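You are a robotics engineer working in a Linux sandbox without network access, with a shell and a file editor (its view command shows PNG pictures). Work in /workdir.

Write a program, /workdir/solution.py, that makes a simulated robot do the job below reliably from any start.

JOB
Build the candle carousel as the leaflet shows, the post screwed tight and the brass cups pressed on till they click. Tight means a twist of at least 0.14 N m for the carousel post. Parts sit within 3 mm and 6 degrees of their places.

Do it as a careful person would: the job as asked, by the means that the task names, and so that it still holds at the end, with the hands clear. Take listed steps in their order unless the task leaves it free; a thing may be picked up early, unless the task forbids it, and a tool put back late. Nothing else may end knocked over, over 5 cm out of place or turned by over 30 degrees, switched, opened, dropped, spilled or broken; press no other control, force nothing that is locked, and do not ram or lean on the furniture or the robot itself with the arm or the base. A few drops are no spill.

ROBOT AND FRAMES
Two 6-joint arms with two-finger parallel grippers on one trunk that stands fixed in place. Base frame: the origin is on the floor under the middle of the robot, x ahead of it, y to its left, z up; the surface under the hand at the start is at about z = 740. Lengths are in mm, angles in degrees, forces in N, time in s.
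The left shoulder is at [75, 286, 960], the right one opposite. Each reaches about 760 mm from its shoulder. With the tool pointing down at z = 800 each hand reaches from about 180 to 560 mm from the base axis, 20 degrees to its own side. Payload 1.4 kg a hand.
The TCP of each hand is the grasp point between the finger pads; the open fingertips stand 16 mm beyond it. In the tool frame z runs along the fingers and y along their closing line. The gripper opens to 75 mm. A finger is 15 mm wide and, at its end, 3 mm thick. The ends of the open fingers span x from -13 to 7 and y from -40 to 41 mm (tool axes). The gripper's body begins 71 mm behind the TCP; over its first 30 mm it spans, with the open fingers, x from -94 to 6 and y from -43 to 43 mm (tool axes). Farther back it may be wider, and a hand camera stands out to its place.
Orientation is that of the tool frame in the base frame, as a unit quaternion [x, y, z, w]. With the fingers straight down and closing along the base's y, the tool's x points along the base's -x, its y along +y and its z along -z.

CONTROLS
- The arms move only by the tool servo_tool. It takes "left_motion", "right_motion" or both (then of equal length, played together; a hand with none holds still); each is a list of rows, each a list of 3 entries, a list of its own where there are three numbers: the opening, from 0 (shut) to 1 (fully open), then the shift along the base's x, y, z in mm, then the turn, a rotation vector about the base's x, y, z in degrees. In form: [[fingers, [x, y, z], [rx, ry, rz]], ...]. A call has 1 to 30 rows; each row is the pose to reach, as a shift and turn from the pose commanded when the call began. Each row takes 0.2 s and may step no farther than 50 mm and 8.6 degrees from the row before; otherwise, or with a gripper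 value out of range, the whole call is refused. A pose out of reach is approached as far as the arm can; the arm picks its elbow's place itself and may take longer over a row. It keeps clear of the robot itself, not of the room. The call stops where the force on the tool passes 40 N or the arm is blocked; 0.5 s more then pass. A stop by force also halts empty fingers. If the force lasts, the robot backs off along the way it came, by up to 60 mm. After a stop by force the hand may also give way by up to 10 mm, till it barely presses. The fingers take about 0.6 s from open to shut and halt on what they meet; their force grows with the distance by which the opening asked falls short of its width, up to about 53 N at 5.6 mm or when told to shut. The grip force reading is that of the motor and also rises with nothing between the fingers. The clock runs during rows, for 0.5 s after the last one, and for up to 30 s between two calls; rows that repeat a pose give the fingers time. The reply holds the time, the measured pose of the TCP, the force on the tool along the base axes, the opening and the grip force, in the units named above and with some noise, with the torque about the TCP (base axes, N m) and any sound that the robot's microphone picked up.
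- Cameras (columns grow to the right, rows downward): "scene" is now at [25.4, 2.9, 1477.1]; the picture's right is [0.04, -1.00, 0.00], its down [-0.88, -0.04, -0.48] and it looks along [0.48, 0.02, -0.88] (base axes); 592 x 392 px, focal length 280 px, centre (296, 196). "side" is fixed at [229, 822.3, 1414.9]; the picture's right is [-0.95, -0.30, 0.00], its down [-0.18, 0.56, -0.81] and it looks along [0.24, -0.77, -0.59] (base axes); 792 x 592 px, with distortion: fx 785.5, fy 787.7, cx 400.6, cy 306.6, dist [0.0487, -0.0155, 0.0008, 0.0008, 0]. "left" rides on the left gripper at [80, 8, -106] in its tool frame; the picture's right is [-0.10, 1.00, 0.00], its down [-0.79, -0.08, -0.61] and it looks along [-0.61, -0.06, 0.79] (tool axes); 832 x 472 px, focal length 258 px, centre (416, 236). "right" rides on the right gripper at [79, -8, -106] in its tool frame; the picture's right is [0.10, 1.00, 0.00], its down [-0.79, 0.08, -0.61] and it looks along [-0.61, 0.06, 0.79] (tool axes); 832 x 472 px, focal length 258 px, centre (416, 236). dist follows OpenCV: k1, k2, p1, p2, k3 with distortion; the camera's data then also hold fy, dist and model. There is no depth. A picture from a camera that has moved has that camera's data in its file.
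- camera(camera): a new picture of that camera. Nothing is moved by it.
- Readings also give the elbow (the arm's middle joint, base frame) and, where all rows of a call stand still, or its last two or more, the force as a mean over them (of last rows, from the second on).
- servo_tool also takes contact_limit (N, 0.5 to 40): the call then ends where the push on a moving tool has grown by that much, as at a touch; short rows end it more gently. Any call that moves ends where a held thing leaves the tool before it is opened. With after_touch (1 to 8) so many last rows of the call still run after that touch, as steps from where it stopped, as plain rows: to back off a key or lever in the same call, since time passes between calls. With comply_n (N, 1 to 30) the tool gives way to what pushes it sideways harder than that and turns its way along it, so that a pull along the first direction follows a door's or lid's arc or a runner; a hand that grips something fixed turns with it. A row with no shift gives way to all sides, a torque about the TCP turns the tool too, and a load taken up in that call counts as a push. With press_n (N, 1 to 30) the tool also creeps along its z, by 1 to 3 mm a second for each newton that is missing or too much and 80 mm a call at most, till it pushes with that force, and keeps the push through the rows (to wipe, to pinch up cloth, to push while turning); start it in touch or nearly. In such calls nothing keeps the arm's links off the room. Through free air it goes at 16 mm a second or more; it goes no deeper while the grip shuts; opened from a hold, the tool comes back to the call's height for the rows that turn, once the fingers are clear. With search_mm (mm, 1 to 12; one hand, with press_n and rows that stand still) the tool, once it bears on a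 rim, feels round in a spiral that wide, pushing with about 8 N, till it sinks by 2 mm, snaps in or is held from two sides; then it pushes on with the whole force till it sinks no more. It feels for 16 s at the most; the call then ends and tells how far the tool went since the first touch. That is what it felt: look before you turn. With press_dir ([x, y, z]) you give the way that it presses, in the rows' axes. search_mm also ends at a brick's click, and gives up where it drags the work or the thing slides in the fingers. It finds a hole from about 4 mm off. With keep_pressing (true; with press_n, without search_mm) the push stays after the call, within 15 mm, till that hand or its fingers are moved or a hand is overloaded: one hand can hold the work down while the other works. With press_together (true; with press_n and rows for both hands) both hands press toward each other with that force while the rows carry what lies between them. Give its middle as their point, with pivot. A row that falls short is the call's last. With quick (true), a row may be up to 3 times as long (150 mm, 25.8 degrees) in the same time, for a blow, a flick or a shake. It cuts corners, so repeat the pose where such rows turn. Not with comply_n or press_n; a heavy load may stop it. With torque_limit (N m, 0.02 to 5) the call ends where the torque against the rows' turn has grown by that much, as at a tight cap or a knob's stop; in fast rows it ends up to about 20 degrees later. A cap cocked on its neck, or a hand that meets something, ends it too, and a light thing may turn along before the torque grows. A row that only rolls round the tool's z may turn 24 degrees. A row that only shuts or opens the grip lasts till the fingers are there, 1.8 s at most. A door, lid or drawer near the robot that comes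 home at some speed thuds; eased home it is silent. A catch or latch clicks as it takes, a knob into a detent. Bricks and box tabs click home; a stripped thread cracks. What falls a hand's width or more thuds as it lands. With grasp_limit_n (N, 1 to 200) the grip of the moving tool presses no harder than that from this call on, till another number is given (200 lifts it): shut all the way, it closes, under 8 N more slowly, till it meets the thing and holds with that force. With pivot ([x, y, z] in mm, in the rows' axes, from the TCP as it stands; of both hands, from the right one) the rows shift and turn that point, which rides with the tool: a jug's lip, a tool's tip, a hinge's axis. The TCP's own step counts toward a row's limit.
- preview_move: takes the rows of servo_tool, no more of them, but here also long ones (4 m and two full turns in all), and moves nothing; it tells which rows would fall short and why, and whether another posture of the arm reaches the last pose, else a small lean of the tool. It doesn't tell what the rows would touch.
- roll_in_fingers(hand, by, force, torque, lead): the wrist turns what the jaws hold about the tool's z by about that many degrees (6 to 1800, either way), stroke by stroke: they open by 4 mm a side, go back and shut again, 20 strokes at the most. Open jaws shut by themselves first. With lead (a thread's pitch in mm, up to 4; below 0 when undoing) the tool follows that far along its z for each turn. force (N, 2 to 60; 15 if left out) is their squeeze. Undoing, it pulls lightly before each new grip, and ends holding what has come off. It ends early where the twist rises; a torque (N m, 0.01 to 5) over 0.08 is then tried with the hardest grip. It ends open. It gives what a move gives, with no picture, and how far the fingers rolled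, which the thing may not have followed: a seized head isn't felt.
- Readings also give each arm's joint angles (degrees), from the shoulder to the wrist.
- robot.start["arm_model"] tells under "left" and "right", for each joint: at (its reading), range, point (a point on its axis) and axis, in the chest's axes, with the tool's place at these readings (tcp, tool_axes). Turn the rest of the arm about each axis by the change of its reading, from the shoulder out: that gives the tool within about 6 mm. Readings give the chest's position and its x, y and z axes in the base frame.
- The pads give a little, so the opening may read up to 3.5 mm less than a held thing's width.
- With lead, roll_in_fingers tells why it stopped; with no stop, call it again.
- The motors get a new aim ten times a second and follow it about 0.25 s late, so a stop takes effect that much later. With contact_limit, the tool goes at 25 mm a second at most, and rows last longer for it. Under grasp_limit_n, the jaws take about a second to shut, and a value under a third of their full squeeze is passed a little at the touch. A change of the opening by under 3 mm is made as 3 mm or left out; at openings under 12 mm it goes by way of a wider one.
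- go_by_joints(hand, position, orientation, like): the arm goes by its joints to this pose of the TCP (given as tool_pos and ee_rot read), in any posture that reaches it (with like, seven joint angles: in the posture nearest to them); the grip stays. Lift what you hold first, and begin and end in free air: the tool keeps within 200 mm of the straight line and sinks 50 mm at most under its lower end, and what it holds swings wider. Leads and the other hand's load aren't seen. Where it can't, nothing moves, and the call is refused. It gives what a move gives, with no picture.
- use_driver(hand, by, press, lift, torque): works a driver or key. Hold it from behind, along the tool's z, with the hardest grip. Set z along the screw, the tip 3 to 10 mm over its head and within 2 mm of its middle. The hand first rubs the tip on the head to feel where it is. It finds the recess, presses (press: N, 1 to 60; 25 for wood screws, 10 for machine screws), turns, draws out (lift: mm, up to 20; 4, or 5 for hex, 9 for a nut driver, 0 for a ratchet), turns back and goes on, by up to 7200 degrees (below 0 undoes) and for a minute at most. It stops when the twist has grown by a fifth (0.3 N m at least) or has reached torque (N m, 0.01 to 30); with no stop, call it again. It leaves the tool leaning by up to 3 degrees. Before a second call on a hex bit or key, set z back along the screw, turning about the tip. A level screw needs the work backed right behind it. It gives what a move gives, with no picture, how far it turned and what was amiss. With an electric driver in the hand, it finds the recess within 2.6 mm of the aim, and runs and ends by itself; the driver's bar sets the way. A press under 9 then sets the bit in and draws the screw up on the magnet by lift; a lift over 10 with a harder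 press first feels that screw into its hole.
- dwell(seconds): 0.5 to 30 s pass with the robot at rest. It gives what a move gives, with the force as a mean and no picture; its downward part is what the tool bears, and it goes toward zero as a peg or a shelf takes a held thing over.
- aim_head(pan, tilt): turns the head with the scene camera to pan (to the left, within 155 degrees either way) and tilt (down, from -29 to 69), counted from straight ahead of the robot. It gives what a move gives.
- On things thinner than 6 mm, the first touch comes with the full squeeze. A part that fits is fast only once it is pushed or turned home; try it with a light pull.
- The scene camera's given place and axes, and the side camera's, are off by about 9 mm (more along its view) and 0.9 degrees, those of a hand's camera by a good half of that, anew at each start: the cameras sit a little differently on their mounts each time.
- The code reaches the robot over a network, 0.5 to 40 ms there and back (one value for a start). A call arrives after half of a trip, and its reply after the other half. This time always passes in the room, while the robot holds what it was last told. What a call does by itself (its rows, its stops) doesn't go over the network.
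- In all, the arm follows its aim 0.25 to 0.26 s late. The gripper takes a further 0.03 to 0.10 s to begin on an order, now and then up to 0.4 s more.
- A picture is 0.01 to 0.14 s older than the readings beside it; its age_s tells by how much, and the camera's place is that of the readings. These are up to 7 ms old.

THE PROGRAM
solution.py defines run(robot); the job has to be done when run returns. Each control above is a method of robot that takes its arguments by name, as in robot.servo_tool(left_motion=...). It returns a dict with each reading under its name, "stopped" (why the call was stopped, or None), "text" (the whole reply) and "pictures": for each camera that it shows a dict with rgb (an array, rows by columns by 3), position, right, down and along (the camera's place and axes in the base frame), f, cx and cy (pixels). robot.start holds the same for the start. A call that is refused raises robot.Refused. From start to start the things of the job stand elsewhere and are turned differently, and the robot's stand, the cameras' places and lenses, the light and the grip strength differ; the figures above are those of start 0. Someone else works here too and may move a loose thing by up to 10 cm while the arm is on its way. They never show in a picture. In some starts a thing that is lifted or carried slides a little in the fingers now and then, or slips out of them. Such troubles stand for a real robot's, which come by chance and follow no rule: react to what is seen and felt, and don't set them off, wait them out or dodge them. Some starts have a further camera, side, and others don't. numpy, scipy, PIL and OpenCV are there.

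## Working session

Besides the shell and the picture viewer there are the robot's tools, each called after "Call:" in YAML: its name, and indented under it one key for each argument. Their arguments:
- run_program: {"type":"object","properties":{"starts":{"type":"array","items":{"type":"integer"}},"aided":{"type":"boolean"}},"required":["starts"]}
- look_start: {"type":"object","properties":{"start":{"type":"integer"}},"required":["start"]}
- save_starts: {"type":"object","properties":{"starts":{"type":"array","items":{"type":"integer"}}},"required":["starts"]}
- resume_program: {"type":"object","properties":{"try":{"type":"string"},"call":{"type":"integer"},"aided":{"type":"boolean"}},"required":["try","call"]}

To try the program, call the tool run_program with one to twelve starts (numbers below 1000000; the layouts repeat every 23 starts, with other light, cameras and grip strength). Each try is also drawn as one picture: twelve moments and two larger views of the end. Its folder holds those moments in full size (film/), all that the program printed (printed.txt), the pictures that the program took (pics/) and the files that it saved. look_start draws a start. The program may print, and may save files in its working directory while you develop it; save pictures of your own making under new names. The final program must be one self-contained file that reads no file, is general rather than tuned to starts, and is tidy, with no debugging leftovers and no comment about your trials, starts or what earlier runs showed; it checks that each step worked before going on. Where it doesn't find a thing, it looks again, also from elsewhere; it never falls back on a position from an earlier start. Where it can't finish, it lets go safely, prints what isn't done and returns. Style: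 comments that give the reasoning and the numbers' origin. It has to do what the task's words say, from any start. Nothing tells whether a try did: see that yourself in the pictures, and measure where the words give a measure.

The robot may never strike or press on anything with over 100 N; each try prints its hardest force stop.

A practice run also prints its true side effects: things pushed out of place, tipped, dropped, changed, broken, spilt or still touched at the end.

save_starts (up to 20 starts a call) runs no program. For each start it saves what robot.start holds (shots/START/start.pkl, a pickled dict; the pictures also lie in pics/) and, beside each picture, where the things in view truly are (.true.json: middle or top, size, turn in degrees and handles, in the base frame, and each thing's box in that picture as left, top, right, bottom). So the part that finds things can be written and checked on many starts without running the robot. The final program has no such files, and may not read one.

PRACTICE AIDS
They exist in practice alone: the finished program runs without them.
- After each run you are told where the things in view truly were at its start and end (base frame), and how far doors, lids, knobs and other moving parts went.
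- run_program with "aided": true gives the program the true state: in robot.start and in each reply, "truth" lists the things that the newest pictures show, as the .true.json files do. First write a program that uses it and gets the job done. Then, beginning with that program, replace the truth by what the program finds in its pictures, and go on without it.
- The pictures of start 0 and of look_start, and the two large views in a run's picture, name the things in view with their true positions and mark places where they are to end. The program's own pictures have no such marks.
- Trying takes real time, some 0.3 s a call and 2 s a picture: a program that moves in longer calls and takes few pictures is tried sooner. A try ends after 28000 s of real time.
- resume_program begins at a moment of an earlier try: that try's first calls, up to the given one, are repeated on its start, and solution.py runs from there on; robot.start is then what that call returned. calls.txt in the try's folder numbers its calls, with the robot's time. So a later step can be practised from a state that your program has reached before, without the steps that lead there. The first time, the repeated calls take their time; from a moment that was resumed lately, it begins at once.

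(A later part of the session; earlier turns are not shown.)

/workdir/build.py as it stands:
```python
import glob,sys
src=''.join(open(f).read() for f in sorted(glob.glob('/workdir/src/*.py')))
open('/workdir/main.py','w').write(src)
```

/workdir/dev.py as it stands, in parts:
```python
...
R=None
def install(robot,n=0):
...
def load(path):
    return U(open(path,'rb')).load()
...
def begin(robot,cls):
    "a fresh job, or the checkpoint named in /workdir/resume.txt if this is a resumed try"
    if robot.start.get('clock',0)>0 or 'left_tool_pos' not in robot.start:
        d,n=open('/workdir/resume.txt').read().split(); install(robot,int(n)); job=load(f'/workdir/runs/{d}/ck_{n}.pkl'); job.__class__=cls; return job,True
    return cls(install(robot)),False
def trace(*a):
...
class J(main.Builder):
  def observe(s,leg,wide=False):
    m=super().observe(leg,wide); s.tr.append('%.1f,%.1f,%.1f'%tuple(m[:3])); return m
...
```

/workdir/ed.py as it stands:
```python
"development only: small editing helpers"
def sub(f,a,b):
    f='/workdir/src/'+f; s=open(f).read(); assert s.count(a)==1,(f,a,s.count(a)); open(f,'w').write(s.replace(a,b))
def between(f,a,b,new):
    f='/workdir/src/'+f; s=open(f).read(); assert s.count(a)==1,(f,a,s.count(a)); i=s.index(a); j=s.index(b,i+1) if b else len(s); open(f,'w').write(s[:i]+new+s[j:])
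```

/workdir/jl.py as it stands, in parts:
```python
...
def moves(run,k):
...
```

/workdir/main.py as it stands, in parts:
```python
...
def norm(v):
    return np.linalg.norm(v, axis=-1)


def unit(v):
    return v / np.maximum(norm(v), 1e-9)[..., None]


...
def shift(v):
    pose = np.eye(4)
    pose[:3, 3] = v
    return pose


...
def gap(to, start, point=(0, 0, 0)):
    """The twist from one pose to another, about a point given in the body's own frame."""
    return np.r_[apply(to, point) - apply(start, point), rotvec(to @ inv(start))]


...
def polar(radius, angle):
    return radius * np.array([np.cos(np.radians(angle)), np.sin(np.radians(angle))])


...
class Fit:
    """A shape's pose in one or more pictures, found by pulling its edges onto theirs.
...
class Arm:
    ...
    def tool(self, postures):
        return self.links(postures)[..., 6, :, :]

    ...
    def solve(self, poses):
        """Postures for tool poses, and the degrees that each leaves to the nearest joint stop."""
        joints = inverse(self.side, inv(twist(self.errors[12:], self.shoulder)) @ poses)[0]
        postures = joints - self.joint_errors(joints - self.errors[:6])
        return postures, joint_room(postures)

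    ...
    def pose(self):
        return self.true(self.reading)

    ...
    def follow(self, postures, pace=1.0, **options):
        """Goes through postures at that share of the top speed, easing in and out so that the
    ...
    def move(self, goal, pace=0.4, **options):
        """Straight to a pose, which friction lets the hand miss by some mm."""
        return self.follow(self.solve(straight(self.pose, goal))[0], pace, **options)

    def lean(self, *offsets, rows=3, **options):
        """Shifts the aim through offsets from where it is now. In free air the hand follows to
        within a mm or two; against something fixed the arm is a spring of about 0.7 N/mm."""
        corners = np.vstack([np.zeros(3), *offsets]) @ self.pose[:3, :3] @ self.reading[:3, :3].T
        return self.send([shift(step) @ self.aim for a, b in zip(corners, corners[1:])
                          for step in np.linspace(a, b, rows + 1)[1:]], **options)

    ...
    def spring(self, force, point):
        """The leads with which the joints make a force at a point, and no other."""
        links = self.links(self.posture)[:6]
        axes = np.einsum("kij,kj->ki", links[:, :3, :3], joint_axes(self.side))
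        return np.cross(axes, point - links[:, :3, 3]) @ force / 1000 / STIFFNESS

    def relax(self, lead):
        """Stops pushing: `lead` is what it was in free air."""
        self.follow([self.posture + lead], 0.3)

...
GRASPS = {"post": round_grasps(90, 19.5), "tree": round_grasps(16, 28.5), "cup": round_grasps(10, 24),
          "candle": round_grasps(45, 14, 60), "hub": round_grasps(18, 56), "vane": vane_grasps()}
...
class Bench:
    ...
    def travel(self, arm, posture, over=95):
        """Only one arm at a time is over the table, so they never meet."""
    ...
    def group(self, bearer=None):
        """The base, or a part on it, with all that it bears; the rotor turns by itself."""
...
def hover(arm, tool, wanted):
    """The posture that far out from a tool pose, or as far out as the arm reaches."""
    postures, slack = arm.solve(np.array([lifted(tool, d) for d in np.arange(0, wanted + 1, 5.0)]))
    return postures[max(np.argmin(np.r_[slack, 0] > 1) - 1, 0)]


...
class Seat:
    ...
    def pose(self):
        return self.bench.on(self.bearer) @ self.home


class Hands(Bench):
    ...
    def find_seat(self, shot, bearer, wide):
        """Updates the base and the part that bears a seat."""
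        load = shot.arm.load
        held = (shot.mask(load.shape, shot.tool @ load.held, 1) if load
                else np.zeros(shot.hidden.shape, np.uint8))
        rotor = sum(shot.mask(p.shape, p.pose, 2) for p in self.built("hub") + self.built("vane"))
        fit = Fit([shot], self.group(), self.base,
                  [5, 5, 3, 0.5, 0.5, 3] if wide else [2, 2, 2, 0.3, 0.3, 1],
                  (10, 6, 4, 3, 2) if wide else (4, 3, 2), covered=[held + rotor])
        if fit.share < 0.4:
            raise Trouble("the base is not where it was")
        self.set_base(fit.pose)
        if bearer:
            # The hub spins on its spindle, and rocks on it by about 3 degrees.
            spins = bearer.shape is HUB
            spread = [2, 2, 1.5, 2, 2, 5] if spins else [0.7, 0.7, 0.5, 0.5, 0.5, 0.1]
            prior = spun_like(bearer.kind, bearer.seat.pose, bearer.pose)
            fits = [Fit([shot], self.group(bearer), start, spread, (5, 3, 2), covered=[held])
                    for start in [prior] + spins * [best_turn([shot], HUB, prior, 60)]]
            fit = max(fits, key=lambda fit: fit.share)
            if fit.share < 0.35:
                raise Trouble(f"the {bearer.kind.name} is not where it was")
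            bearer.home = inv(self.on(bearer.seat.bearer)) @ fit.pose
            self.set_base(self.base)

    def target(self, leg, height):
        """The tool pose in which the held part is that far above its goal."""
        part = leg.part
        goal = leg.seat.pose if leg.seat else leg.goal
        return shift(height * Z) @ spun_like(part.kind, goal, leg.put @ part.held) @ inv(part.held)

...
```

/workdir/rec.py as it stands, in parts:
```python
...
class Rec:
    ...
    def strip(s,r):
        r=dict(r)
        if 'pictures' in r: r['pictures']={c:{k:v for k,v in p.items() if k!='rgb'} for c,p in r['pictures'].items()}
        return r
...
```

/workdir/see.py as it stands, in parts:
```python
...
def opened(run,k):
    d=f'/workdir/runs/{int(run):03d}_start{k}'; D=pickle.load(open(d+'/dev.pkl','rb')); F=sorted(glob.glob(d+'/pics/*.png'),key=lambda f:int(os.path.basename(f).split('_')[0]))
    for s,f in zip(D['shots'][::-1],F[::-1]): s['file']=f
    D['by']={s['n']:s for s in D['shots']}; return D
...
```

Call:
run_program:
  starts: [4,5,0]

```text
start 4: the program ran to its end; ended at 2438 s after 1932 calls; force stops 0; side effects: cr cup3 is still touched; picture: runs/027_start4/film.png
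truly, at the start (base frame, mm): carousel base middle [477.0, 55.0, 757.0], turned -89.0 degrees; red taper candle middle [569.0, -169.0, 785.0], turned -99.0 degrees; wax fir tree middle [632.0, -119.0, 768.0], turned -90.0 degrees; red taper candle middle [562.0, -214.0, 785.0], turned -99.0 degrees; wax fir tree middle [352.0, 234.0, 768.0], turned -172.0 degrees; red taper candle middle [554.0, -258.0, 785.0], turned -99.0 degrees; wax fir tree middle [402.0, -311.0, 768.0], turned 13.0 degrees; red taper candle middle [547.0, -302.0, 785.0], turned -99.0 degrees; wax fir tree middle [367.0, -258.0, 768.0], turned -16.0 degrees; rotor hub middle [290.0, -105.0, 755.0], turned -168.0 degrees; rotor vane middle [571.0, 435.0, 750.0], turned 104.0 degrees; rotor vane middle [465.0, 379.0, 750.0], turned -3.0 degrees; rotor vane middle [329.0, 347.0, 750.0], turned 132.0 degrees; rotor vane middle [301.0, 15.0, 750.0], turned -85.0 degrees; rotor vane middle [490.0, 228.0, 764.0], turned -90.0 degrees; rotor vane middle [582.0, 222.0, 750.0], turned -20.0 degrees
truly, at the end (base frame, mm): carousel base middle [421.0, 43.0, 757.0], turned -89.0 degrees; red taper candle middle [569.0, -169.0, 785.0], turned -99.0 degrees; wax fir tree middle [382.0, 81.0, 783.0], turned -123.0 degrees; red taper candle middle [562.0, -214.0, 785.0], turned -99.0 degrees; wax fir tree middle [459.0, 82.0, 783.0], turned -157.0 degrees; red taper candle middle [554.0, -258.0, 785.0], turned -99.0 degrees; wax fir tree middle [460.0, 6.0, 783.0], turned 2.0 degrees; red taper candle middle [547.0, -302.0, 785.0], turned -99.0 degrees; wax fir tree middle [384.0, 4.0, 783.0], turned 21.0 degrees; rotor hub middle [290.0, -105.0, 755.0], turned -168.0 degrees; rotor vane middle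 [571.0, 435.0, 750.0], turned 104.0 degrees; rotor vane middle [465.0, 379.0, 750.0], turned -3.0 degrees; rotor vane middle [329.0, 347.0, 750.0], turned 132.0 degrees; rotor vane middle [301.0, 15.0, 750.0], turned -85.0 degrees; rotor vane middle [490.0, 228.0, 764.0], turned -90.0 degrees; rotor vane middle [582.0, 222.0, 750.0], turned -20.0 degrees
Trouble: the base is not where it was
Trouble: the base is not where it was
Trouble: the base is not where it was
Trouble: the base is not where it was
Trouble: a cup does not go into its seat
Trouble: a cup does not go into its seat
built [1, 4, 1, 0, 0, 0]

start 5: the program ran to its end; ended at 2222 s after 1727 calls; force stops 0; side effects: cr cup0 is still touched; picture: runs/027_start5/film.png
truly, at the start (base frame, mm): carousel base middle [463.0, 3.0, 757.0], turned -89.0 degrees; red taper candle middle [496.0, -201.0, 785.0], turned -68.0 degrees; wax fir tree middle [272.0, -127.0, 768.0], turned -94.0 degrees; red taper candle middle [513.0, -243.0, 785.0], turned -68.0 degrees; wax fir tree middle [362.0, -264.0, 768.0], turned -39.0 degrees; red taper candle middle [530.0, -284.0, 785.0], turned -68.0 degrees; wax fir tree middle [286.0, -286.0, 768.0], turned 10.0 degrees; red taper candle middle [547.0, -326.0, 785.0], turned -68.0 degrees; wax fir tree middle [309.0, -372.0, 768.0], turned 146.0 degrees; rotor hub middle [276.0, 172.0, 755.0], turned 167.0 degrees; rotor vane middle [417.0, 315.0, 764.0], turned 100.0 degrees; rotor vane middle [301.0, 283.0, 750.0], turned -27.0 degrees; rotor vane middle [647.0, 301.0, 750.0], turned -171.0 degrees; rotor vane middle [454.0, 160.0, 750.0], turned 161.0 degrees; rotor vane middle [262.0, -41.0, 750.0], turned 117.0 degrees;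 rotor vane middle [575.0, 180.0, 750.0], turned 59.0 degrees
truly, at the end (base frame, mm): carousel base middle [443.0, -12.0, 757.0], turned -90.0 degrees; red taper candle middle [496.0, -201.0, 785.0], turned -68.0 degrees; wax fir tree middle [482.0, 26.0, 783.0], turned -11.0 degrees; red taper candle middle [513.0, -243.0, 785.0], turned -68.0 degrees; wax fir tree middle [405.0, 27.0, 783.0], turned 57.0 degrees; red taper candle middle [530.0, -284.0, 785.0], turned -68.0 degrees; wax fir tree middle [481.0, -50.0, 783.0], turned -48.0 degrees; red taper candle middle [547.0, -326.0, 785.0], turned -68.0 degrees; wax fir tree middle [405.0, -50.0, 783.0], turned 157.0 degrees; rotor hub middle [276.0, 172.0, 755.0], turned 167.0 degrees; rotor vane middle [417.0, 315.0, 764.0], turned 100.0 degrees; rotor vane middle [301.0, 283.0, 750.0], turned -27.0 degrees; rotor vane middle [647.0, 301.0, 750.0], turned -171.0 degrees; rotor vane middle [454.0, 160.0, 750.0], turned 161.0 degrees; rotor vane middle [262.0, -41.0, 750.0], turned 117.0 degrees; rotor vane middle [575.0, 180.0, 750.0], turned 59.0 degrees
Trouble: the base is not where it was
Trouble: a tree does not go into its seat
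Trouble: a cup is not where it was
Trouble: a cup does not go into its seat
Trouble: a cup does not go into its seat
Trouble: a cup does not go into its seat
built [1, 4, 1, 0, 0, 0]

start 0: the program ran to its end; ended at 2607 s after 2003 calls; force stops 0; side effects: cr cup2 is still touched; picture: runs/027_start0/film.png
truly, at the start (base frame, mm): carousel base middle [450.0, -5.0, 757.0], turned -90.0 degrees; red taper candle middle [557.0, -210.0, 785.0], turned -109.0 degrees; wax fir tree middle [638.0, -260.0, 768.0], turned -90.0 degrees; red taper candle middle [543.0, -253.0, 785.0], turned -109.0 degrees; wax fir tree middle [297.0, -108.0, 768.0], turned -113.0 degrees; red taper candle middle [528.0, -295.0, 785.0], turned -109.0 degrees; wax fir tree middle [343.0, -280.0, 768.0], turned -18.0 degrees; red taper candle middle [513.0, -338.0, 785.0], turned -109.0 degrees; wax fir tree middle [286.0, -190.0, 768.0], turned 25.0 degrees; rotor hub middle [422.0, 332.0, 755.0], turned -119.0 degrees; rotor vane middle [468.0, 157.0, 746.0], turned -61.0 degrees; rotor vane middle [612.0, 233.0, 750.0], turned 79.0 degrees; rotor vane middle [264.0, 71.0, 750.0], turned 62.0 degrees; rotor vane middle [290.0, 250.0, 750.0], turned 170.0 degrees; rotor vane middle [623.0, 94.0, 750.0], turned -125.0 degrees; rotor vane middle [577.0, 379.0, 750.0], turned 65.0 degrees
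truly, at the end (base frame, mm): carousel base middle [418.0, -18.0, 757.0], turned -91.0 degrees; red taper candle middle [557.0, -210.0, 785.0], turned -109.0 degrees; wax fir tree middle [457.0, 19.0, 783.0], turned 18.0 degrees; red taper candle middle [543.0, -253.0, 785.0], turned -109.0 degrees; wax fir tree middle [379.0, -55.0, 783.0], turned -136.0 degrees; red taper candle middle [528.0, -295.0, 785.0], turned -109.0 degrees; wax fir tree middle [381.0, 21.0, 783.0], turned 51.0 degrees; red taper candle middle [513.0, -338.0, 785.0], turned -109.0 degrees; wax fir tree middle [455.0, -56.0, 783.0], turned -3.0 degrees; rotor hub middle [422.0, 332.0, 755.0], turned -119.0 degrees; rotor vane middle [468.0, 157.0, 746.0], turned -61.0 degrees; rotor vane middle [612.0, 233.0, 750.0], turned 79.0 degrees; rotor vane middle [264.0, 71.0, 750.0], turned 62.0 degrees; rotor vane middle [290.0, 250.0, 750.0], turned 170.0 degrees; rotor vane middle [623.0, 94.0, 750.0], turned -125.0 degrees; rotor vane middle [577.0, 379.0, 750.0], turned 65.0 degrees
Trouble: the base is not where it was
Trouble: a post does not go into its seat
Trouble: a tree does not go into its seat
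Trouble: a cup does not go into its seat
Trouble: a cup does not go into its seat
Trouble: a cup does not go into its seat
built [1, 4, 1, 0, 0, 0]
```

```bash
cd /workdir; tail -n +2 mon.txt | awk 'NR%10==0'; python - <<'E'
import pickle,numpy as np
np.set_printoptions(precision=1,suppress=True,linewidth=200)
for k in (4,5,0):
    O=pickle.load(open(f'runs/027_start{k}/out.pkl','rb'))
    for i in range(0,len(O),8):
        print(k,O[i]['name'],O[i]['choice'],'n',O[i]['n'],' | '.join('r%.1f m%.1f t%d h%.1f b%.0f'%(o['radius'],np.hypot(*o['m'][:2]),o['turns'],o['e'][2],np.hypot(*o['base'][:2])) for o in O[i:i+8]))
E
```

```text
15:40:32 0.22 1345 python3.13:39s/407M python3.13:36s/386M python3.13:38s/384M python3.13:1s/17M
15:45:33 0.21 1381 python3.13:55s/410M python3.13:44s/409M python3.13:40s/388M python3.13:2s/17M
15:50:33 0.08 1351 python3.13:62s/412M python3.13:81s/402M python3.13:54s/389M python3.13:3s/17M
15:55:34 1402 13 0.18
16:00:34 1398 13 0.28
16:05:34 1399 13 0.09
16:10:34 1409 13 0.04
16:15:35 1461 13 0.25
16:20:35 1471 13 0.48
16:25:35 659 5 0.02
16:30:35 652 5 0.01
16:35:35 304 1 0.01
16:40:36 285 1 0.00
16:45:36 283 1 0.00
16:07:04 0.13 1403 python3.13:104s/432M python3.13:87s/411M python3.13:113s/407M python3.13:8s/17M
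16:12:04 0.04 1413 python3.13:111s/433M python3.13:121s/408M python3.13:103s/406M python3.13:9s/17M
16:17:04 0.20 1465 python3.13:135s/503M python3.13:127s/409M python3.13:124s/405M python3.13:10s/17M
16:22:05 0.29 1136 python3.13:140s/504M python3.13:152s/410M python3.13:11s/17M python3.13:11s/17M
16:27:05 0.00 651 python3.13:160s/383M python3.13:12s/17M python3.13:109s/16M process_api:80s/14M
16:32:05 0.05 357 python3.13:13s/17M python3.13:110s/16M process_api:81s/14M bash:0s/5M
16:37:06 0.07 286 python3.13:112s/16M process_api:82s/13M bash:0s/5M ps:0s/3M
16:42:06 0.00 282 python3.13:114s/16M process_api:83s/13M bash:0s/5M ps:0s/3M
16:47:06 0.00 282 python3.13:115s/16M process_api:83s/13M bash:0s/5M ps:0s/3M
4 post 6 n 67 r0.0 m0.6 t5 h-0.9 b0 | r1.5 m2.1 t3 h6.6 b2 | r2.5 m0.9 t5 h-0.2 b1 | r0.0 m0.7 t6 h0.9 b0 | r1.5 m1.4 t5 h1.8 b0 | r2.5 m1.8 t3 h8.7 b0 | r3.5 m1.0 t4 h2.8 b1 | r0.0 m3.6 t4 h3.9 b1
4 post 4 n 289 r1.5 m5.1 t2 h9.7 b1 | r2.5 m2.1 t3 h9.6 b1 | r3.5 m3.4 t2 h10.0 b1 | r0.0 m0.9 t4 h7.1 b1 | r1.5 m0.8 t5 h0.7 b1 | r0.0 m0.5 t5 h-0.8 b1 | r1.5 m0.5 t4 h1.8 b0 | r2.5 m0.9 t3 h6.3 b1
4 post 5 n 623 r3.5 m1.1 t5 h-0.7 b0 | r0.0 m2.4 t3 h7.4 b0 | r1.5 m0.4 t5 h-0.1 b0 | r2.5 m4.9 t3 h7.6 b1 | r3.5 m1.2 t3 h6.9 b0 | r0.0 m5.0 t2 h9.3 b0 | r1.5 m4.0 t3 h6.7 b1 | r2.5 m2.1 t3 h7.1 b1
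4 post 6 n 822 r3.5 m1.3 t3 h7.2 b2 | r0.0 m0.2 t3 h6.0 b1 | r1.5 m0.9 t3 h7.9 b1 | r2.5 m0.9 t3 h7.8 b0 | r3.5 m0.2 t3 h7.8 b1 | r0.0 m2.3 t3 h7.4 b1 | r1.5 m2.7 t3 h5.2 b1 | r2.5 m2.1 t2 h7.8 b1
4 tree 3 n 1076 r3.5 m2.4 t3 h7.7 b1 | r0.0 m1.1 t3 h6.9 b1 | r1.5 m0.8 t4 h0.5 b1 | r2.5 m0.9 t2 h7.0 b1 | r3.5 m0.7 t2 h7.1 b0 | r0.0 m3.1 t2 h5.7 b0 | r1.5 m2.1 t3 h6.8 b0 | r2.5 m2.7 t2 h7.1 b0
4 tree 7 n 1281 r3.5 m2.2 t4 h0.3 b1 | r0.0 m4.1 t1 h13.4 b0 | r1.5 m1.2 t2 h6.6 b1 | r2.5 m0.7 t3 h6.8 b2 | r3.5 m1.0 t4 h-0.1 b0 | r0.0 m2.1 t4 h-0.2 b1 | r1.5 m1.6 t4 h-0.1 b1 | r2.5 m2.5 t3 h6.0 b0
4 tree 7 n 1479 r3.5 m2.3 t3 h5.1 b0 | r0.0 m1.1 t3 h4.0 b0 | r1.5 m2.0 t3 h5.7 b0 | r2.5 m0.4 t5 h1.1 b0 | r3.5 m0.6 t3 h5.9 b1 | r0.0 m1.2 t2 h3.9 b1 | r1.5 m3.0 t3 h5.8 b0 | r2.5 m1.9 t3 h5.8 b0
4 cup 4 n 1660 r3.5 m1.3 t3 h5.8 b1
5 post 7 n 72 r0.0 m1.4 t6 h-1.1 b1 | r1.5 m5.3 t1 h15.4 b1 | r2.5 m1.0 t6 h-2.1 b1 | r0.0 m0.5 t6 h-0.4 b0 | r1.5 m0.8 t4 h5.0 b0 | r2.5 m0.8 t4 h6.3 b0 | r3.5 m1.1 t3 h6.3 b1 | r0.0 m2.6 t3 h6.3 b0
5 post 5 n 257 r1.5 m3.2 t4 h3.3 b1 | r2.5 m2.0 t3 h6.2 b1 | r3.5 m3.6 t3 h5.9 b1 | r0.0 m0.3 t4 h0.9 b0 | r1.5 m1.2 t3 h7.5 b1 | r2.5 m1.1 t4 h0.7 b2 | r3.5 m0.6 t4 h0.8 b1 | r0.0 m2.1 t2 h7.5 b1
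5 tree 3 n 519 r1.5 m2.6 t3 h7.4 b1 | r2.5 m2.1 t3 h7.4 b0 | r3.5 m2.9 t3 h7.3 b2 | r0.0 m1.4 t2 h8.1 b0 | r1.5 m0.8 t4 h1.9 b0 | r2.5 m0.9 t2 h8.8 b1 | r3.5 m0.4 t2 h8.5 b1 | r0.0 m2.1 t2 h8.5 b1
5 tree 4 n 695 r1.5 m2.5 t2 h8.4 b1 | r2.5 m2.7 t3 h4.0 b1 | r3.5 m2.5 t2 h7.2 b0 | r0.0 m1.2 t3 h5.9 b0 | r1.5 m0.7 t4 h1.6 b1 | r2.5 m1.0 t2 h8.1 b1 | r3.5 m0.9 t4 h1.5 b1 | r0.0 m2.7 t3 h5.5 b1
5 tree 4 n 959 r1.5 m1.8 t3 h6.3 b2 | r2.5 m2.6 t2 h8.0 b0 | r3.5 m1.7 t4 h1.4 b1 | r0.0 m0.8 t5 h0.8 b0 | r1.5 m0.6 t4 h0.9 b1 | r2.5 m0.2 t4 h1.0 b0 | r3.5 m1.0 t4 h1.0 b0 | r0.0 m2.7 t3 h7.7 b0
5 tree 4 n 1117 r1.5 m2.2 t4 h2.7 b1 | r2.5 m0.8 t2 h7.6 b1 | r3.5 m1.4 t3 h5.8 b1 | r0.0 m0.5 t3 h6.3 b0 | r1.5 m0.3 t3 h3.0 b1 | r2.5 m1.0 t2 h8.2 b1 | r3.5 m0.2 t3 h3.1 b0 | r0.0 m2.8 t3 h3.4 b1
5 cup 4 n 1266 r1.5 m1.9 t2 h7.9 b0 | r2.5 m2.0 t2 h8.0 b0 | r3.5 m1.6 t2 h7.9 b2
0 post 5 n 71 r0.0 m0.8 t5 h-0.2 b0 | r0.0 m0.7 t5 h-0.0 b0 | r1.5 m1.1 t4 h7.0 b0 | r2.5 m0.5 t3 h7.0 b0 | r3.5 m0.3 t3 h7.1 b0 | r0.0 m1.5 t6 h0.4 b1 | r1.5 m1.6 t5 h0.8 b1 | r2.5 m2.4 t3 h7.7 b0
0 post 4 n 252 r3.5 m2.1 t5 h1.1 b1 | r0.0 m1.1 t3 h7.0 b1 | r1.5 m0.5 t6 h0.4 b1 | r2.5 m0.0 t3 h6.2 b2 | r3.5 m1.1 t3 h7.4 b1 | r0.0 m1.8 t3 h7.2 b0 | r1.5 m3.9 t3 h7.3 b1 | r2.5 m2.4 t4 h7.1 b1
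0 post 5 n 516 r3.5 m2.2 t3 h7.2 b1 | r0.0 m1.0 t3 h6.0 b1 | r1.5 m0.8 t2 h7.5 b0 | r2.5 m1.0 t3 h7.8 b1 | r3.5 m0.9 t4 h1.0 b1 | r0.0 m2.2 t3 h7.8 b0 | r1.5 m1.3 t5 h1.1 b1 | r2.5 m2.1 t3 h7.7 b0
0 tree 3 n 756 r3.5 m2.0 t2 h7.9 b1 | r0.0 m0.6 t4 h1.1 b0 | r1.5 m1.2 t4 h0.6 b1 | r2.5 m0.9 t3 h7.2 b1 | r3.5 m0.5 t2 h8.9 b1 | r0.0 m2.5 t3 h5.9 b1 | r1.5 m2.1 t2 h8.0 b1 | r2.5 m2.9 t3 h7.4 b1
0 tree 3 n 1096 r3.5 m2.4 t3 h7.0 b0 | r0.0 m0.6 t3 h6.4 b0 | r1.5 m0.9 t4 h1.1 b0 | r2.5 m0.7 t3 h7.6 b1 | r3.5 m0.4 t5 h1.2 b0 | r0.0 m3.9 t2 h6.9 b1 | r1.5 m1.7 t5 h1.2 b0 | r2.5 m1.7 t2 h7.7 b1
0 tree 4 n 1267 r3.5 m2.0 t3 h7.8 b1 | r0.0 m0.5 t2 h7.0 b0 | r1.5 m1.2 t3 h2.3 b1 | r2.5 m0.7 t3 h6.8 b1 | r3.5 m0.8 t3 h6.8 b1 | r0.0 m2.5 t3 h4.6 b0 | r1.5 m3.3 t4 h2.3 b0 | r2.5 m2.5 t2 h6.8 b1
0 cup 4 n 1412 r3.5 m2.5 t3 h7.0 b1 | r0.0 m0.7 t3 h5.6 b0 | r1.5 m0.3 t3 h6.5 b1 | r2.5 m0.3 t3 h6.5 b0 | r3.5 m0.0 t4 h2.0 b0 | r0.0 m1.8 t3 h6.6 b1 | r1.5 m1.6 t3 h6.7 b1 | r2.5 m1.8 t3 h6.8 b0
0 cup 4 n 1646 r3.5 m2.5 t3 h6.7 b1 | r0.0 m0.5 t4 h2.3 b0 | r1.5 m0.3 t4 h2.4 b0 | r2.5 m0.6 t3 h7.3 b0 | r3.5 m0.8 t3 h7.1 b1 | r0.0 m2.0 t3 h7.0 b0 | r1.5 m3.3 t4 h2.4 b1 | r2.5 m1.8 t3 h7.2 b1
0 cup 4 n 1891 r3.5 m2.4 t3 h7.1 b1
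```

```bash
cd /workdir; pkill -f "seq 1 200"; cat > lg2.py <<'E'
"development only: python lg2.py RUN START from to : aim and hand relative to the first"
from jl import *
np.set_printoptions(precision=1)
a,b=map(int,sys.argv[3:5]); o=None; D=see.opened(*sys.argv[1:3]); M={m['n']:m for m in moves(*sys.argv[1:3])}
for n in range(a,b+1):
    if n in M:
        m=M[n]; o=m['rd'][:3,3] if o is None else o
        print(n,'%2d'%len(m['rows']),'step',np.array(m['rows'][-1][1]),'aim',m['aim'][:3,3]-o,'hand',m['rd'][:3,3]-o,'F',m['F'],'lead',np.array2string(m['lead'][:5],precision=2),m['stop'] or '')
    elif n in D['by']:
        s=D['by'][n]; bs=[f for f in s['fits'] if f['shape']=='BASE']
        if bs: print(n,'   look: part',(inv(bs[-1]['pose'])@s['fits'][0]['pose'])[:3,3],'base',bs[-1]['pose'][:3,3])
E
python lg2.py 27 0 1090 1150
```

```text
1090  2 step [-0.3  0.9 -1.3] aim [ 0.0 -2.4  3.0] hand [ 0.0  0.0  0.0] F [ 1.0 -0.7 -0.2] lead [ 0.20  0.34 -1.35  0.93  0.13] 
1091  2 step [ 1.1 -1.0  2.1] aim [ 1.2 -3.4  5.1] hand [ 1.4 -1.4  3.0] F [-1.9  2.8 -1.0] lead [ 0.20  0.75 -1.91  1.42  0.12] 
1092    look: part [-37.1 -38.4  25.0] base [415.9 -15.9 740.7]
1093  2 step [-1.9 -1.0  0.1] aim [-0.7 -4.3  5.2] hand [ 0.3 -2.9  3.5] F [ 1.6 -1.1  0.1] lead [ 0.23  0.47 -1.27  1.05  0.11] 
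1094  2 step [-1.0 -0.1 -0.3] aim [-1.7 -4.4  4.9] hand [-0.1 -3.1  3.6] F [ 1.4  0.0 -0.2] lead [ 0.27  0.35 -0.93  0.84  0.11] 
1095  2 step [-0.6  0.0 -0.4] aim [-2.3 -4.4  4.5] hand [-2.4 -2.2  0.9] F [ 2.0 -1.8  1.3] lead [ 0.15  0.27 -1.35  0.99  0.01] 
1096  2 step [ 1.2 -0.7  1.7] aim [-1.2 -5.1  6.2] hand [-1.3 -3.1  3.8] F [-1.2  0.0 -0.4] lead [ 0.13  0.48 -1.48  1.03  0.01] 
1097  9 step [-0.1 -0.1 -3.5] aim [-1.3 -5.2  2.7] hand [-0.8 -4.4  3.0] F [-4.3  5.8  0.3] lead [ 0.08  0.58 -1.03  0.70  0.00] 
1098  9 step [-0.1 -0.1 -3.5] aim [-1.3 -5.3 -0.8] hand [-0.6 -4.3  0.3] F [-1.1 -0.3 -0.3] lead [ 0.09  0.77 -1.22  0.81 -0.12] 
1099  9 step [-0.1 -0.1 -3.5] aim [-1.4 -5.4 -4.3] hand [ 0.2 -5.8  0.0] F [ 0.9 -1.3  2.8] lead [ 0.12  0.58 -0.08 -0.01 -0.01] 
1100    look: part [-38.2 -42.6  22.0] base [416.0 -16.0 740.5]
1101  2 step [ 1.7 -2.6  6.7] aim [ 0.3 -8.1  2.4] hand [ 0.7 -7.2  1.1] F [ 4.8 -3.9 -0.9] lead [ 0.07  0.20 -0.70  0.57 -0.07] 
1102  3 step [ 0.2  0.3  8.0] aim [ 0.4 -7.8 10.4] hand [-0.6 -4.5  2.9] F [ 0.3 -0.1 -0.2] lead [ 0.12 -0.36 -1.09  0.72 -0.03] 
1103  4 step [  0.6   6.3  22.5] aim [ 1.0 -1.5 32.9] hand [-1.1 -0.2 27.3] F [-0.3  1.2 -1.0] lead [-0.17 -0.26 -0.87  0.55 -0.24] 
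1104    look: part [-41.1 -38.5  49.0] base [416.9 -14.1 740.7]
1105  3 step [  0.7   1.5 -23.9] aim [ 1.7  0.0  9.0] hand [ 0.5 -1.0 11.4] F [-0.5 -0.3  0.4] lead [-0.19  1.01 -1.34  0.91 -0.01] 
1106  2 step [ 0.9  0.6 -5.0] aim [ 2.7  0.6  3.9] hand [ 1.8  0.5  5.7] F [-4.7  5.3  0.6] lead [-0.09  0.80 -1.11  0.66 -0.00] 
1107  2 step [-0.1 -0.5 -2.2] aim [ 2.6  0.1  1.8] hand [ 1.8  0.9  3.2] F [-3.0  2.3  0.1] lead [-0.01  1.00 -1.57  0.92 -0.00] 
1108  2 step [-0.1 -0.8 -0.2] aim [ 2.4 -0.7  1.6] hand [ 1.6  0.2  2.5] F [-1.5  1.6 -0.5] lead [-0.01  1.01 -1.72  1.06 -0.00] 
1109    look: part [-38.0 -37.4  24.7] base [416.8 -14.8 740.5]
1110  9 step [-0.1 -0.1 -3.5] aim [ 2.4 -0.8 -1.9] hand [ 3.8 -0.8 -0.1] F [-1.0  0.8  0.5] lead [ 0.08  0.85 -1.19  1.02 -0.12] 
1111  9 step [-0.1 -0.1 -3.5] aim [ 2.3 -0.9 -5.4] hand [ 2.2 -0.6 -1.9] F [-3.5  3.9  0.8] lead [ 0.02  0.87 -0.85  0.33 -0.00] 
1112  9 step [-0.1 -0.1 -3.5] aim [ 2.2 -1.1 -8.9] hand [ 2.1 -1.2 -6.8] F [ 1.4 -1.5  1.8] lead [ 0.01  0.85 -1.11  0.73  0.11] 
1113  9 step [-0.1 -0.1 -3.5] aim [  2.1  -1.2 -12.4] hand [ 2.3 -1.1 -7.0] F [ 1.0 -0.5  2.0] lead [ 0.02  0.91 -0.50 -0.07  0.00] 
1114    look: part [-37.5 -38.2  15.5] base [417.0 -14.7 740.4]
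1115  1 step [ 0.9 -0.3  4.5] aim [ 3.0 -1.5 -7.9] hand [ 2.4 -0.5 -6.3] F [ 1.5 -2.5 -0.7] lead [ 0.02  0.78 -1.15  0.54  0.02] 
1116  2 step [ 0.0  0.0  0.0] aim [ 3.0 -1.5 -7.9] hand [ 2.4 -0.5 -7.3] F [-0.3  0.9  0.4] lead [ 0.02  0.70 -1.21  0.69  0.01] 
1117  5 step [-0.1  1.4 40.6] aim [ 2.9 -0.1 32.7] hand [  1.1   2.0  27.6] F [ 0.4 -0.1 -0.6] lead [-0.01 -0.01 -1.19  0.65  0.02] 
1118    look: part [-0.0  0.0  0.0] base [416.6 -14.6 741.4]
1119 23 step [-148.3  487.1  155.5] aim [-145.4  487.0  188.2] hand [-145.3  488.1  187.6] F [ 2.1  0.4  1.3] lead [ 0.09 -0.42  0.20 -0.07 -0.05] 
1120 16 step [ 405.8  170.0 -138.5] aim [ 260.4 -203.0   49.7] hand [ 260.1 -203.0   50.2] F [-1.6 -0.8  0.8] lead [ 0.03 -0.25  0.69 -0.73 -0.01] 
1122  2 step [ -2.2   3.8 -13.6] aim [ 258.2 -199.2   36.0] hand [ 258.2 -199.2   35.9] F [ 1.7  0.0 -0.1] lead [ 0.11 -0.22  0.46 -0.42  0.32] 
1123  4 step [ -0.3   0.3 -46.0] aim [ 257.8 -198.8  -10.0] hand [ 258.1 -198.8   -7.1] F [ 0.1  0.1 -0.1] lead [ 0.09  0.13  0.46 -0.68  0.17] 
1125  2 step [-0.4 -1.2 -1.7] aim [ 257.5 -200.1  -11.7] hand [ 258.1 -198.9   -8.8] F [-1.2  0.2 -0.5] lead [-0.02 -0.02  0.75 -0.84  0.11] 
1126  5 step [ -0.6  -0.9 -14.3] aim [ 256.9 -200.9  -26.0] hand [ 257.4 -199.6  -24.0] F [-4.1 -0.2  0.5] lead [-0.04 -0.03  0.57 -0.65  0.10] 
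1127  2 step [ 0.0  0.0  0.0] aim [ 256.9 -200.9  -26.0] hand [ 257.9 -200.0  -25.4] F [ 1.0  0.1  0.5] lead [-0.08 -0.11  0.31 -0.11 -0.19] 
1128  3 step [  1.2   0.7  30.6] aim [ 258.1 -200.2    4.6] hand [ 256.3 -200.0   -1.1] F [ 1.3  0.7 -0.3] lead [-0.03 -0.59  0.01 -0.03 -0.06] 
1129 21 step [-295.3  417.9   11.4] aim [-37.2 217.7  15.9] hand [-37.7 219.0  17.5] F [ 0.4  0.2  1.2] lead [-0.13  0.02  0.30 -0.23 -0.25] 
1131  7 step [  0.0   1.5 -26.5] aim [-37.2 219.2 -10.5] hand [-37.3 219.6 -10.2] F [-0.7  0.3  0.3] lead [-0.07 -0.12  0.41 -0.49 -0.35] 
1132  6 step [ -0.4   0.5 -17.3] aim [-37.6 219.8 -27.8] hand [-37.1 220.6 -20.7] F [-1.9 -2.5  4.7] lead [-0.07  0.79  0.29 -0.91 -0.33] 
1133  1 step [ 0.5  0.4  6.8] aim [-37.0 220.2 -21.0] hand [-38.7 221.6 -19.8] F [-0.8 -2.3  0.3] lead [-0.28  0.07  0.21 -0.31 -0.31] 
1134  2 step [ 0.0  0.0  0.0] aim [-37.0 220.2 -21.0] hand [-37.9 219.9 -21.4] F [ 0.4  0.4  0.5] lead [-0.09  0.07 -0.24  0.13 -0.28] 
1135  4 step [-0.2 -1.1 39.5] aim [-37.2 219.1  18.5] hand [-38.2 217.3  13.5] F [ 0.0 -0.4 -1.8] lead [ 0.04 -0.48 -0.10 -0.04  0.03] 
1136 26 step [-108.2 -592.1  169.7] aim [-145.4 -373.0  188.2] hand [-144.1 -374.5  187.9] F [ 0.7  0.4  0.7] lead [ 0.03 -0.29  0.19  0.26 -0.28] 
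1137 14 step [ 107.5 -271.1 -135.5] aim [-37.9 215.9  52.7] hand [-36.7 217.0  53.3] F [-0.4 -0.1  1.0] lead [ 0.22  0.33 -0.27  0.40  0.01] 
1139  3 step [  4.5   4.4 -15.8] aim [-33.4 220.3  36.9] hand [-32.3 221.2  37.7] F [ 0.8 -0.4  0.5] lead [ 0.11  0.20 -0.06  0.13 -0.13] 
1140  5 step [ -0.9   0.1 -45.8] aim [-34.3 220.4  -8.9] hand [-34.0 221.6  -9.0] F [-0.9  0.4  1.2] lead [ 0.12  0.07 -0.14  0.13 -0.08] 
1142  5 step [ -0.0  -1.1 -13.2] aim [-34.3 219.2 -22.1] hand [-32.7 220.5 -21.7] F [-1.7  0.2 -0.1] lead [ 0.23  0.04  0.07  0.06 -0.10] 
1143  2 step [-1.2  0.4 -0.3] aim [-35.5 219.6 -22.3] hand [-35.7 221.4 -22.8] F [ 1.6 -0.6 -0.7] lead [ 0.20 -0.04 -0.08 -0.05 -0.02] 
1144  2 step [ 1.1 -0.4  0.6] aim [-34.4 219.2 -21.7] hand [-35.1 222.0 -23.1] F [-0.7  0.8  1.2] lead [ 0.33 -0.05 -0.37  0.25 -0.01] 
1145  2 step [ 0.0  0.0  0.0] aim [-34.4 219.2 -21.7] hand [-33.8 220.8 -22.2] F [-0.4 -0.1  1.3] lead [ 0.20  0.06 -0.26  0.37 -0.10] 
1146  4 step [  1.1   1.6  29.4] aim [-33.2 220.9   7.7] hand [-34.6 222.7   3.8] F [ 0.2 -0.2 -0.6] lead [ 0.16 -0.49 -0.41  0.53  0.00] 
1147 18 step [ 110.3 -145.2   26.1] aim [ 77.1  75.6  33.8] hand [ 78.2  77.7  37.1] F [ 0.1  1.1 -0.5] lead [ 0.31  0.63 -0.41  0.16  0.21] 
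1148    look: part [ 39.3  42.3  58.2] base [415.2 -16.8 740.4]
1149  3 step [ -0.6  -2.6 -23.8] aim [ 76.4  73.1  10.0] hand [ 77.7  74.2  12.0] F [ 0.2 -0.3  1.5] lead [ 0.26  0.03  0.40 -0.37  0.31] 
1150  2 step [-1.0 -1.0 -5.0] aim [ 75.4  72.1   5.0] hand [ 75.5  73.3   5.5] F [-3.5  2.2  1.2] lead [ 0.19  0.03  0.05 -0.18  0.28] 
```

```bash
cd /workdir; python - <<'E'
import re
s=open('dev.py').read()
old=s[s.index("        d,n=open('/workdir/resume.txt')"):s.index("    return cls(install(robot)),False")]
new='''        for line in open('/workdir/resume.txt').read().strip().split('\\n'):
            d,n=line.split(); log=pickle.load(open(f'/workdir/runs/{d}/dev.pkl','rb'))['log']; r=[x[3] for x in log if x[0]==int(n)]
            if not r or abs(r[0]['clock']-robot.start['clock'])<8 and np.abs(np.subtract(r[0]['right_tool_pos']+r[0]['left_tool_pos'],robot.start['right_tool_pos']+robot.start['left_tool_pos'])).max()<6: break
        install(robot,int(n)); job=load(f'/workdir/runs/{d}/ck_{n}.pkl'); job.__class__=cls; print('resumed',d,n); return job,True
'''
open('dev.py','w').write(s.replace(old,new))
from ed import *
sub('j_handle.py','''        fit = Fit([shot], self.group(), self.base,
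                  [5, 5, 3, 0.5, 0.5, 3] if wide else [2, 2, 2, 0.3, 0.3, 1],
                  (10, 6, 4, 3, 2) if wide else (4, 3, 2), covered=[held + rotor])
''','''        fit = Fit([shot], self.group(), self.base, [2, 2, 2, 0.3, 0.3, 1], (4, 3, 2),
                  covered=[held + rotor])
        if wide or fit.share < 0.62:
            fit = max(fit, Fit([shot], self.group(), self.base, [5, 5, 3, 0.5, 0.5, 3],
                               (16, 11, 7, 4, 3, 2), covered=[held + rotor]),
                      key=lambda fit: fit.share)
''')
E
python build.py
cat > exp5.py <<'E'
import dev,main,numpy as np,pickle,traceback
from main import *
rng=np.random.default_rng(1); OUT=[]
class Done(Exception): pass
class J(dev.J):
  def miss(s,leg): return (leg.arm.pose@leg.part.held-leg.seat.pose)[:3,3]
  def trial(s,leg,mode,off):
    arm,seat=leg.arm,leg.seat; depth=seat.depth
    arm.move(s.target(leg,depth+22),.5); arm.move(s.target(leg,depth+8),0.3); m=s.observe(leg); free=arm.lead; b=s.base
    way=np.r_[off-m[:2],0]; down=(m[2]-depth+2.5)*Z
    arm.lean(way-down/3,way-down); path=[]; floor=seat.inside
    for k in range(10):
        m=s.observe(leg) if k in(3,7) else s.miss(leg); path.append(m)
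        if m[2]<floor: break
        lead=gap(arm.tool(arm.posture+arm.lead-free),arm.pose)[:3]
        if m[2]<depth-3.2: arm.follow([arm.solve(shift(-5*Z)@arm.pose)[0]+free],.3); continue
        e=np.r_[-m[:2]+polar(.8*(k>2),137*k),0]; u=unit(e)
        if mode=='tap': up=9*Z; arm.lean(up+.6*e,.6*e-np.clip(2.5+lead[2],-2,3)*Z); continue
        push=max(lead@u,0)*(k>0)+.5*norm(e)+1.5; side=u*min(push,8)
        if mode=='move': arm.follow([arm.solve(shift(side-2.5*Z)@arm.pose)[0]+free],.3)
        else: arm.follow([arm.solve(shift(side)@arm.pose)[0]+free+arm.spring(-mode*Z,(arm.pose@leg.part.held)[:3,3])],.3)
    e=s.observe(leg); arm.relax(free); arm.lean((depth+8-e[2])*Z)
    OUT.append(dict(name=leg.part.kind.name,choice=leg.choice%len(GRASPS[leg.part.kind.name]),mode=mode,path=np.array(path),e=e,base=gap(s.base,b),n=dev.R.n)); pickle.dump(OUT,open('out.pkl','wb'))
  def insert(s,leg):
    arm,depth=leg.arm,leg.seat.depth
    s.travel(arm,hover(arm,s.target(leg,0),depth+35)); s.observe(leg,True)
    for k in range(12): s.trial(leg,['move',.7,1.8,'tap'][k%4],polar(2.5*(k>3),rng.uniform(0,360)))
    raise Done
def go(robot):
    dev.J=J; dev.go(robot)
E
cat > o5.py <<'E'
import pickle,numpy as np,sys,glob
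for d in sys.argv[1:]:
  for f in sorted(glob.glob(f'runs/{int(d):03d}_*/out.pkl')):
    O=pickle.load(open(f,'rb')); print(f,O[0]['name'],O[0]['choice'])
    for o in O: print(o['n'],o['mode'],' '.join('%.1f,%.1f,%.1f'%tuple(p) for p in o['path']),'=> %.1f'%o['e'][2],'b%.1f'%np.hypot(*o['base'][:2]))
E
printf "025_start4 202\n025_start2 261\n025_start6 391\n" > resume.txt
```

```text
(no output)
```

Call:
resume_program:
  try: "025_start4"
  call: 202

```text
start 4: the program crashed; ended at 342 s after 0 calls; force stops 0; side effects: none; picture: runs/028_start4/film.png
truly, at the start (base frame, mm): carousel base middle [477.0, 55.0, 757.0], turned -89.0 degrees; red taper candle middle [569.0, -169.0, 785.0], turned -99.0 degrees; wax fir tree middle [632.0, -119.0, 768.0], turned -90.0 degrees; red taper candle middle [562.0, -214.0, 785.0], turned -99.0 degrees; wax fir tree middle [352.0, 234.0, 768.0], turned -172.0 degrees; red taper candle middle [554.0, -258.0, 785.0], turned -99.0 degrees; wax fir tree middle [402.0, -311.0, 768.0], turned 13.0 degrees; red taper candle middle [547.0, -302.0, 785.0], turned -99.0 degrees; wax fir tree middle [367.0, -258.0, 768.0], turned -16.0 degrees; rotor hub middle [290.0, -105.0, 755.0], turned -168.0 degrees; rotor vane middle [571.0, 435.0, 750.0], turned 104.0 degrees; rotor vane middle [465.0, 379.0, 750.0], turned -3.0 degrees; rotor vane middle [329.0, 347.0, 750.0], turned 132.0 degrees; rotor vane middle [301.0, 15.0, 750.0], turned -85.0 degrees; rotor vane middle [490.0, 228.0, 764.0], turned -90.0 degrees; rotor vane middle [582.0, 222.0, 750.0], turned -20.0 degrees
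truly, at the end (base frame, mm): carousel base middle [475.0, 52.0, 757.0], turned -85.0 degrees; red taper candle middle [569.0, -169.0, 785.0], turned -99.0 degrees; wax fir tree middle [632.0, -119.0, 768.0], turned -90.0 degrees; red taper candle middle [562.0, -214.0, 785.0], turned -99.0 degrees; wax fir tree middle [440.0, 11.0, 783.0], turned 121.0 degrees; red taper candle middle [554.0, -258.0, 785.0], turned -99.0 degrees; wax fir tree middle [402.0, -311.0, 768.0], turned 13.0 degrees; red taper candle middle [547.0, -302.0, 785.0], turned -99.0 degrees; wax fir tree middle [367.0, -258.0, 768.0], turned -16.0 degrees; rotor hub middle [290.0, -105.0, 755.0], turned -168.0 degrees; rotor vane middle [571.0, 435.0, 750.0], turned 104.0 degrees; rotor vane middle [465.0, 379.0, 750.0], turned -3.0 degrees; rotor vane middle [329.0, 347.0, 750.0], turned 132.0 degrees; rotor vane middle [301.0, 15.0, 750.0], turned -85.0 degrees; rotor vane middle [490.0, 228.0, 764.0], turned -90.0 degrees; rotor vane middle [582.0, 222.0, 750.0], turned -20.0 degrees
Traceback (most recent call last):
  File "solution.py", line 3, in run
    def run(robot): exp5.go(robot)
                    ~~~~~~~^^^^^^^
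  File "/workdir/exp5.py", line 30, in go
    dev.J=J; dev.go(robot)
             ~~~~~~^^^^^^^
  File "/workdir/dev.py", line 71, in go
    job,resumed=begin(robot,J)
                ~~~~~^^^^^^^^^
  File "/workdir/dev.py", line 41, in begin
    if not r or abs(r[0]['clock']-robot.start['clock'])<8 and np.abs(np.subtract(r[0]['right_tool_pos']+r[0]['left_tool_pos'],robot.start['right_tool_pos']+robot.start['left_tool_pos'])).max()<6: break
                    ~~~~^^^^^^^^^
KeyError: 'clock'
```

Call:
resume_program:
  try: "025_start2"
  call: 261

```text
start 2: the program crashed; ended at 436 s after 0 calls; force stops 0; side effects: none; picture: runs/029_start2/film.png
truly, at the start (base frame, mm): carousel base middle [454.0, -101.0, 757.0], turned -92.0 degrees; red taper candle middle [457.0, -302.0, 785.0], turned -85.0 degrees; wax fir tree middle [271.0, -118.0, 768.0], turned -72.0 degrees; red taper candle middle [461.0, -346.0, 785.0], turned -85.0 degrees; wax fir tree middle [375.0, -370.0, 768.0], turned 89.0 degrees; red taper candle middle [464.0, -391.0, 785.0], turned -85.0 degrees; wax fir tree middle [557.0, -341.0, 768.0], turned -178.0 degrees; red taper candle middle [468.0, -436.0, 785.0], turned -85.0 degrees; wax fir tree middle [303.0, -237.0, 768.0], turned -75.0 degrees; rotor hub middle [425.0, 55.0, 755.0], turned 94.0 degrees; rotor vane middle [617.0, 46.0, 750.0], turned 167.0 degrees; rotor vane middle [324.0, 166.0, 750.0], turned 23.0 degrees; rotor vane middle [695.0, 284.0, 750.0], turned -3.0 degrees; rotor vane middle [424.0, 241.0, 750.0], turned 167.0 degrees; rotor vane middle [278.0, 24.0, 750.0], turned 161.0 degrees; rotor vane middle [644.0, 196.0, 750.0], turned -27.0 degrees
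truly, at the end (base frame, mm): carousel base middle [455.0, -100.0, 757.0], turned -91.0 degrees; red taper candle middle [457.0, -302.0, 785.0], turned -85.0 degrees; wax fir tree middle [417.0, -62.0, 783.0], turned -34.0 degrees; red taper candle middle [461.0, -346.0, 785.0], turned -85.0 degrees; wax fir tree middle [494.0, -63.0, 783.0], turned 110.0 degrees; red taper candle middle [464.0, -391.0, 785.0], turned -85.0 degrees; wax fir tree middle [416.0, -137.0, 783.0], turned -147.0 degrees; red taper candle middle [468.0, -436.0, 785.0], turned -85.0 degrees; wax fir tree middle [492.0, -139.0, 783.0], turned -91.0 degrees; rotor hub middle [425.0, 55.0, 755.0], turned 94.0 degrees; rotor vane middle [617.0, 46.0, 750.0], turned 167.0 degrees; rotor vane middle [324.0, 166.0, 750.0], turned 23.0 degrees; rotor vane middle [695.0, 284.0, 750.0], turned -3.0 degrees; rotor vane middle [424.0, 241.0, 750.0], turned 167.0 degrees; rotor vane middle [278.0, 24.0, 750.0], turned 161.0 degrees; rotor vane middle [644.0, 196.0, 750.0], turned -27.0 degrees
Traceback (most recent call last):
  File "solution.py", line 3, in run
    def run(robot): exp5.go(robot)
                    ~~~~~~~^^^^^^^
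  File "/workdir/exp5.py", line 30, in go
    dev.J=J; dev.go(robot)
             ~~~~~~^^^^^^^
  File "/workdir/dev.py", line 71, in go
    job,resumed=begin(robot,J)
                ~~~~~^^^^^^^^^
  File "/workdir/dev.py", line 41, in begin
    if not r or abs(r[0]['clock']-robot.start['clock'])<8 and np.abs(np.subtract(r[0]['right_tool_pos']+r[0]['left_tool_pos'],robot.start['right_tool_pos']+robot.start['left_tool_pos'])).max()<6: break
                    ~~~~^^^^^^^^^
KeyError: 'clock'
```

```bash
cd /workdir; python o5.py 28 29
```

```text
(no output)
```

```bash
cd /workdir; python - <<'E'
s=open('dev.py').read()
old=s[s.index("        for line in open('/workdir/resume.txt')"):s.index("        install(robot,int(n)); job=load")]
new='''        def off(line):
            d,n=line.split(); j=load(f'/workdir/runs/{d}/ck_{n}.pkl'); S=robot.start
            if 'left_tool_pos' in S: return sum(main.norm(a.reading[:3,3]-S[a.name+'_tool_pos']) for a in j.arms)
            return min(main.norm((a.reading@a.given_mount)[:3,3]-S['pictures'][a.name]['position']) for a in j.arms if a.name in S['pictures'])
        d,n=min(open('/workdir/resume.txt').read().strip().split('\\n'),key=off).split()
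'''
open('dev.py','w').write(s.replace(old,new))
E
python -c "import exp5"; sed -n 36,48p dev.py
```

```text
def begin(robot,cls):
    "a fresh job, or the checkpoint named in /workdir/resume.txt if this is a resumed try"
    if robot.start.get('clock',0)>0 or 'left_tool_pos' not in robot.start:
        def off(line):
            d,n=line.split(); j=load(f'/workdir/runs/{d}/ck_{n}.pkl'); S=robot.start
            if 'left_tool_pos' in S: return sum(main.norm(a.reading[:3,3]-S[a.name+'_tool_pos']) for a in j.arms)
            return min(main.norm((a.reading@a.given_mount)[:3,3]-S['pictures'][a.name]['position']) for a in j.arms if a.name in S['pictures'])
        d,n=min(open('/workdir/resume.txt').read().strip().split('\n'),key=off).split()
        install(robot,int(n)); job=load(f'/workdir/runs/{d}/ck_{n}.pkl'); job.__class__=cls; print('resumed',d,n); return job,True
    return cls(install(robot)),False
def trace(*a):
    with open('trace.txt','a') as f: print(*a,file=f)
class J(main.Builder):
```

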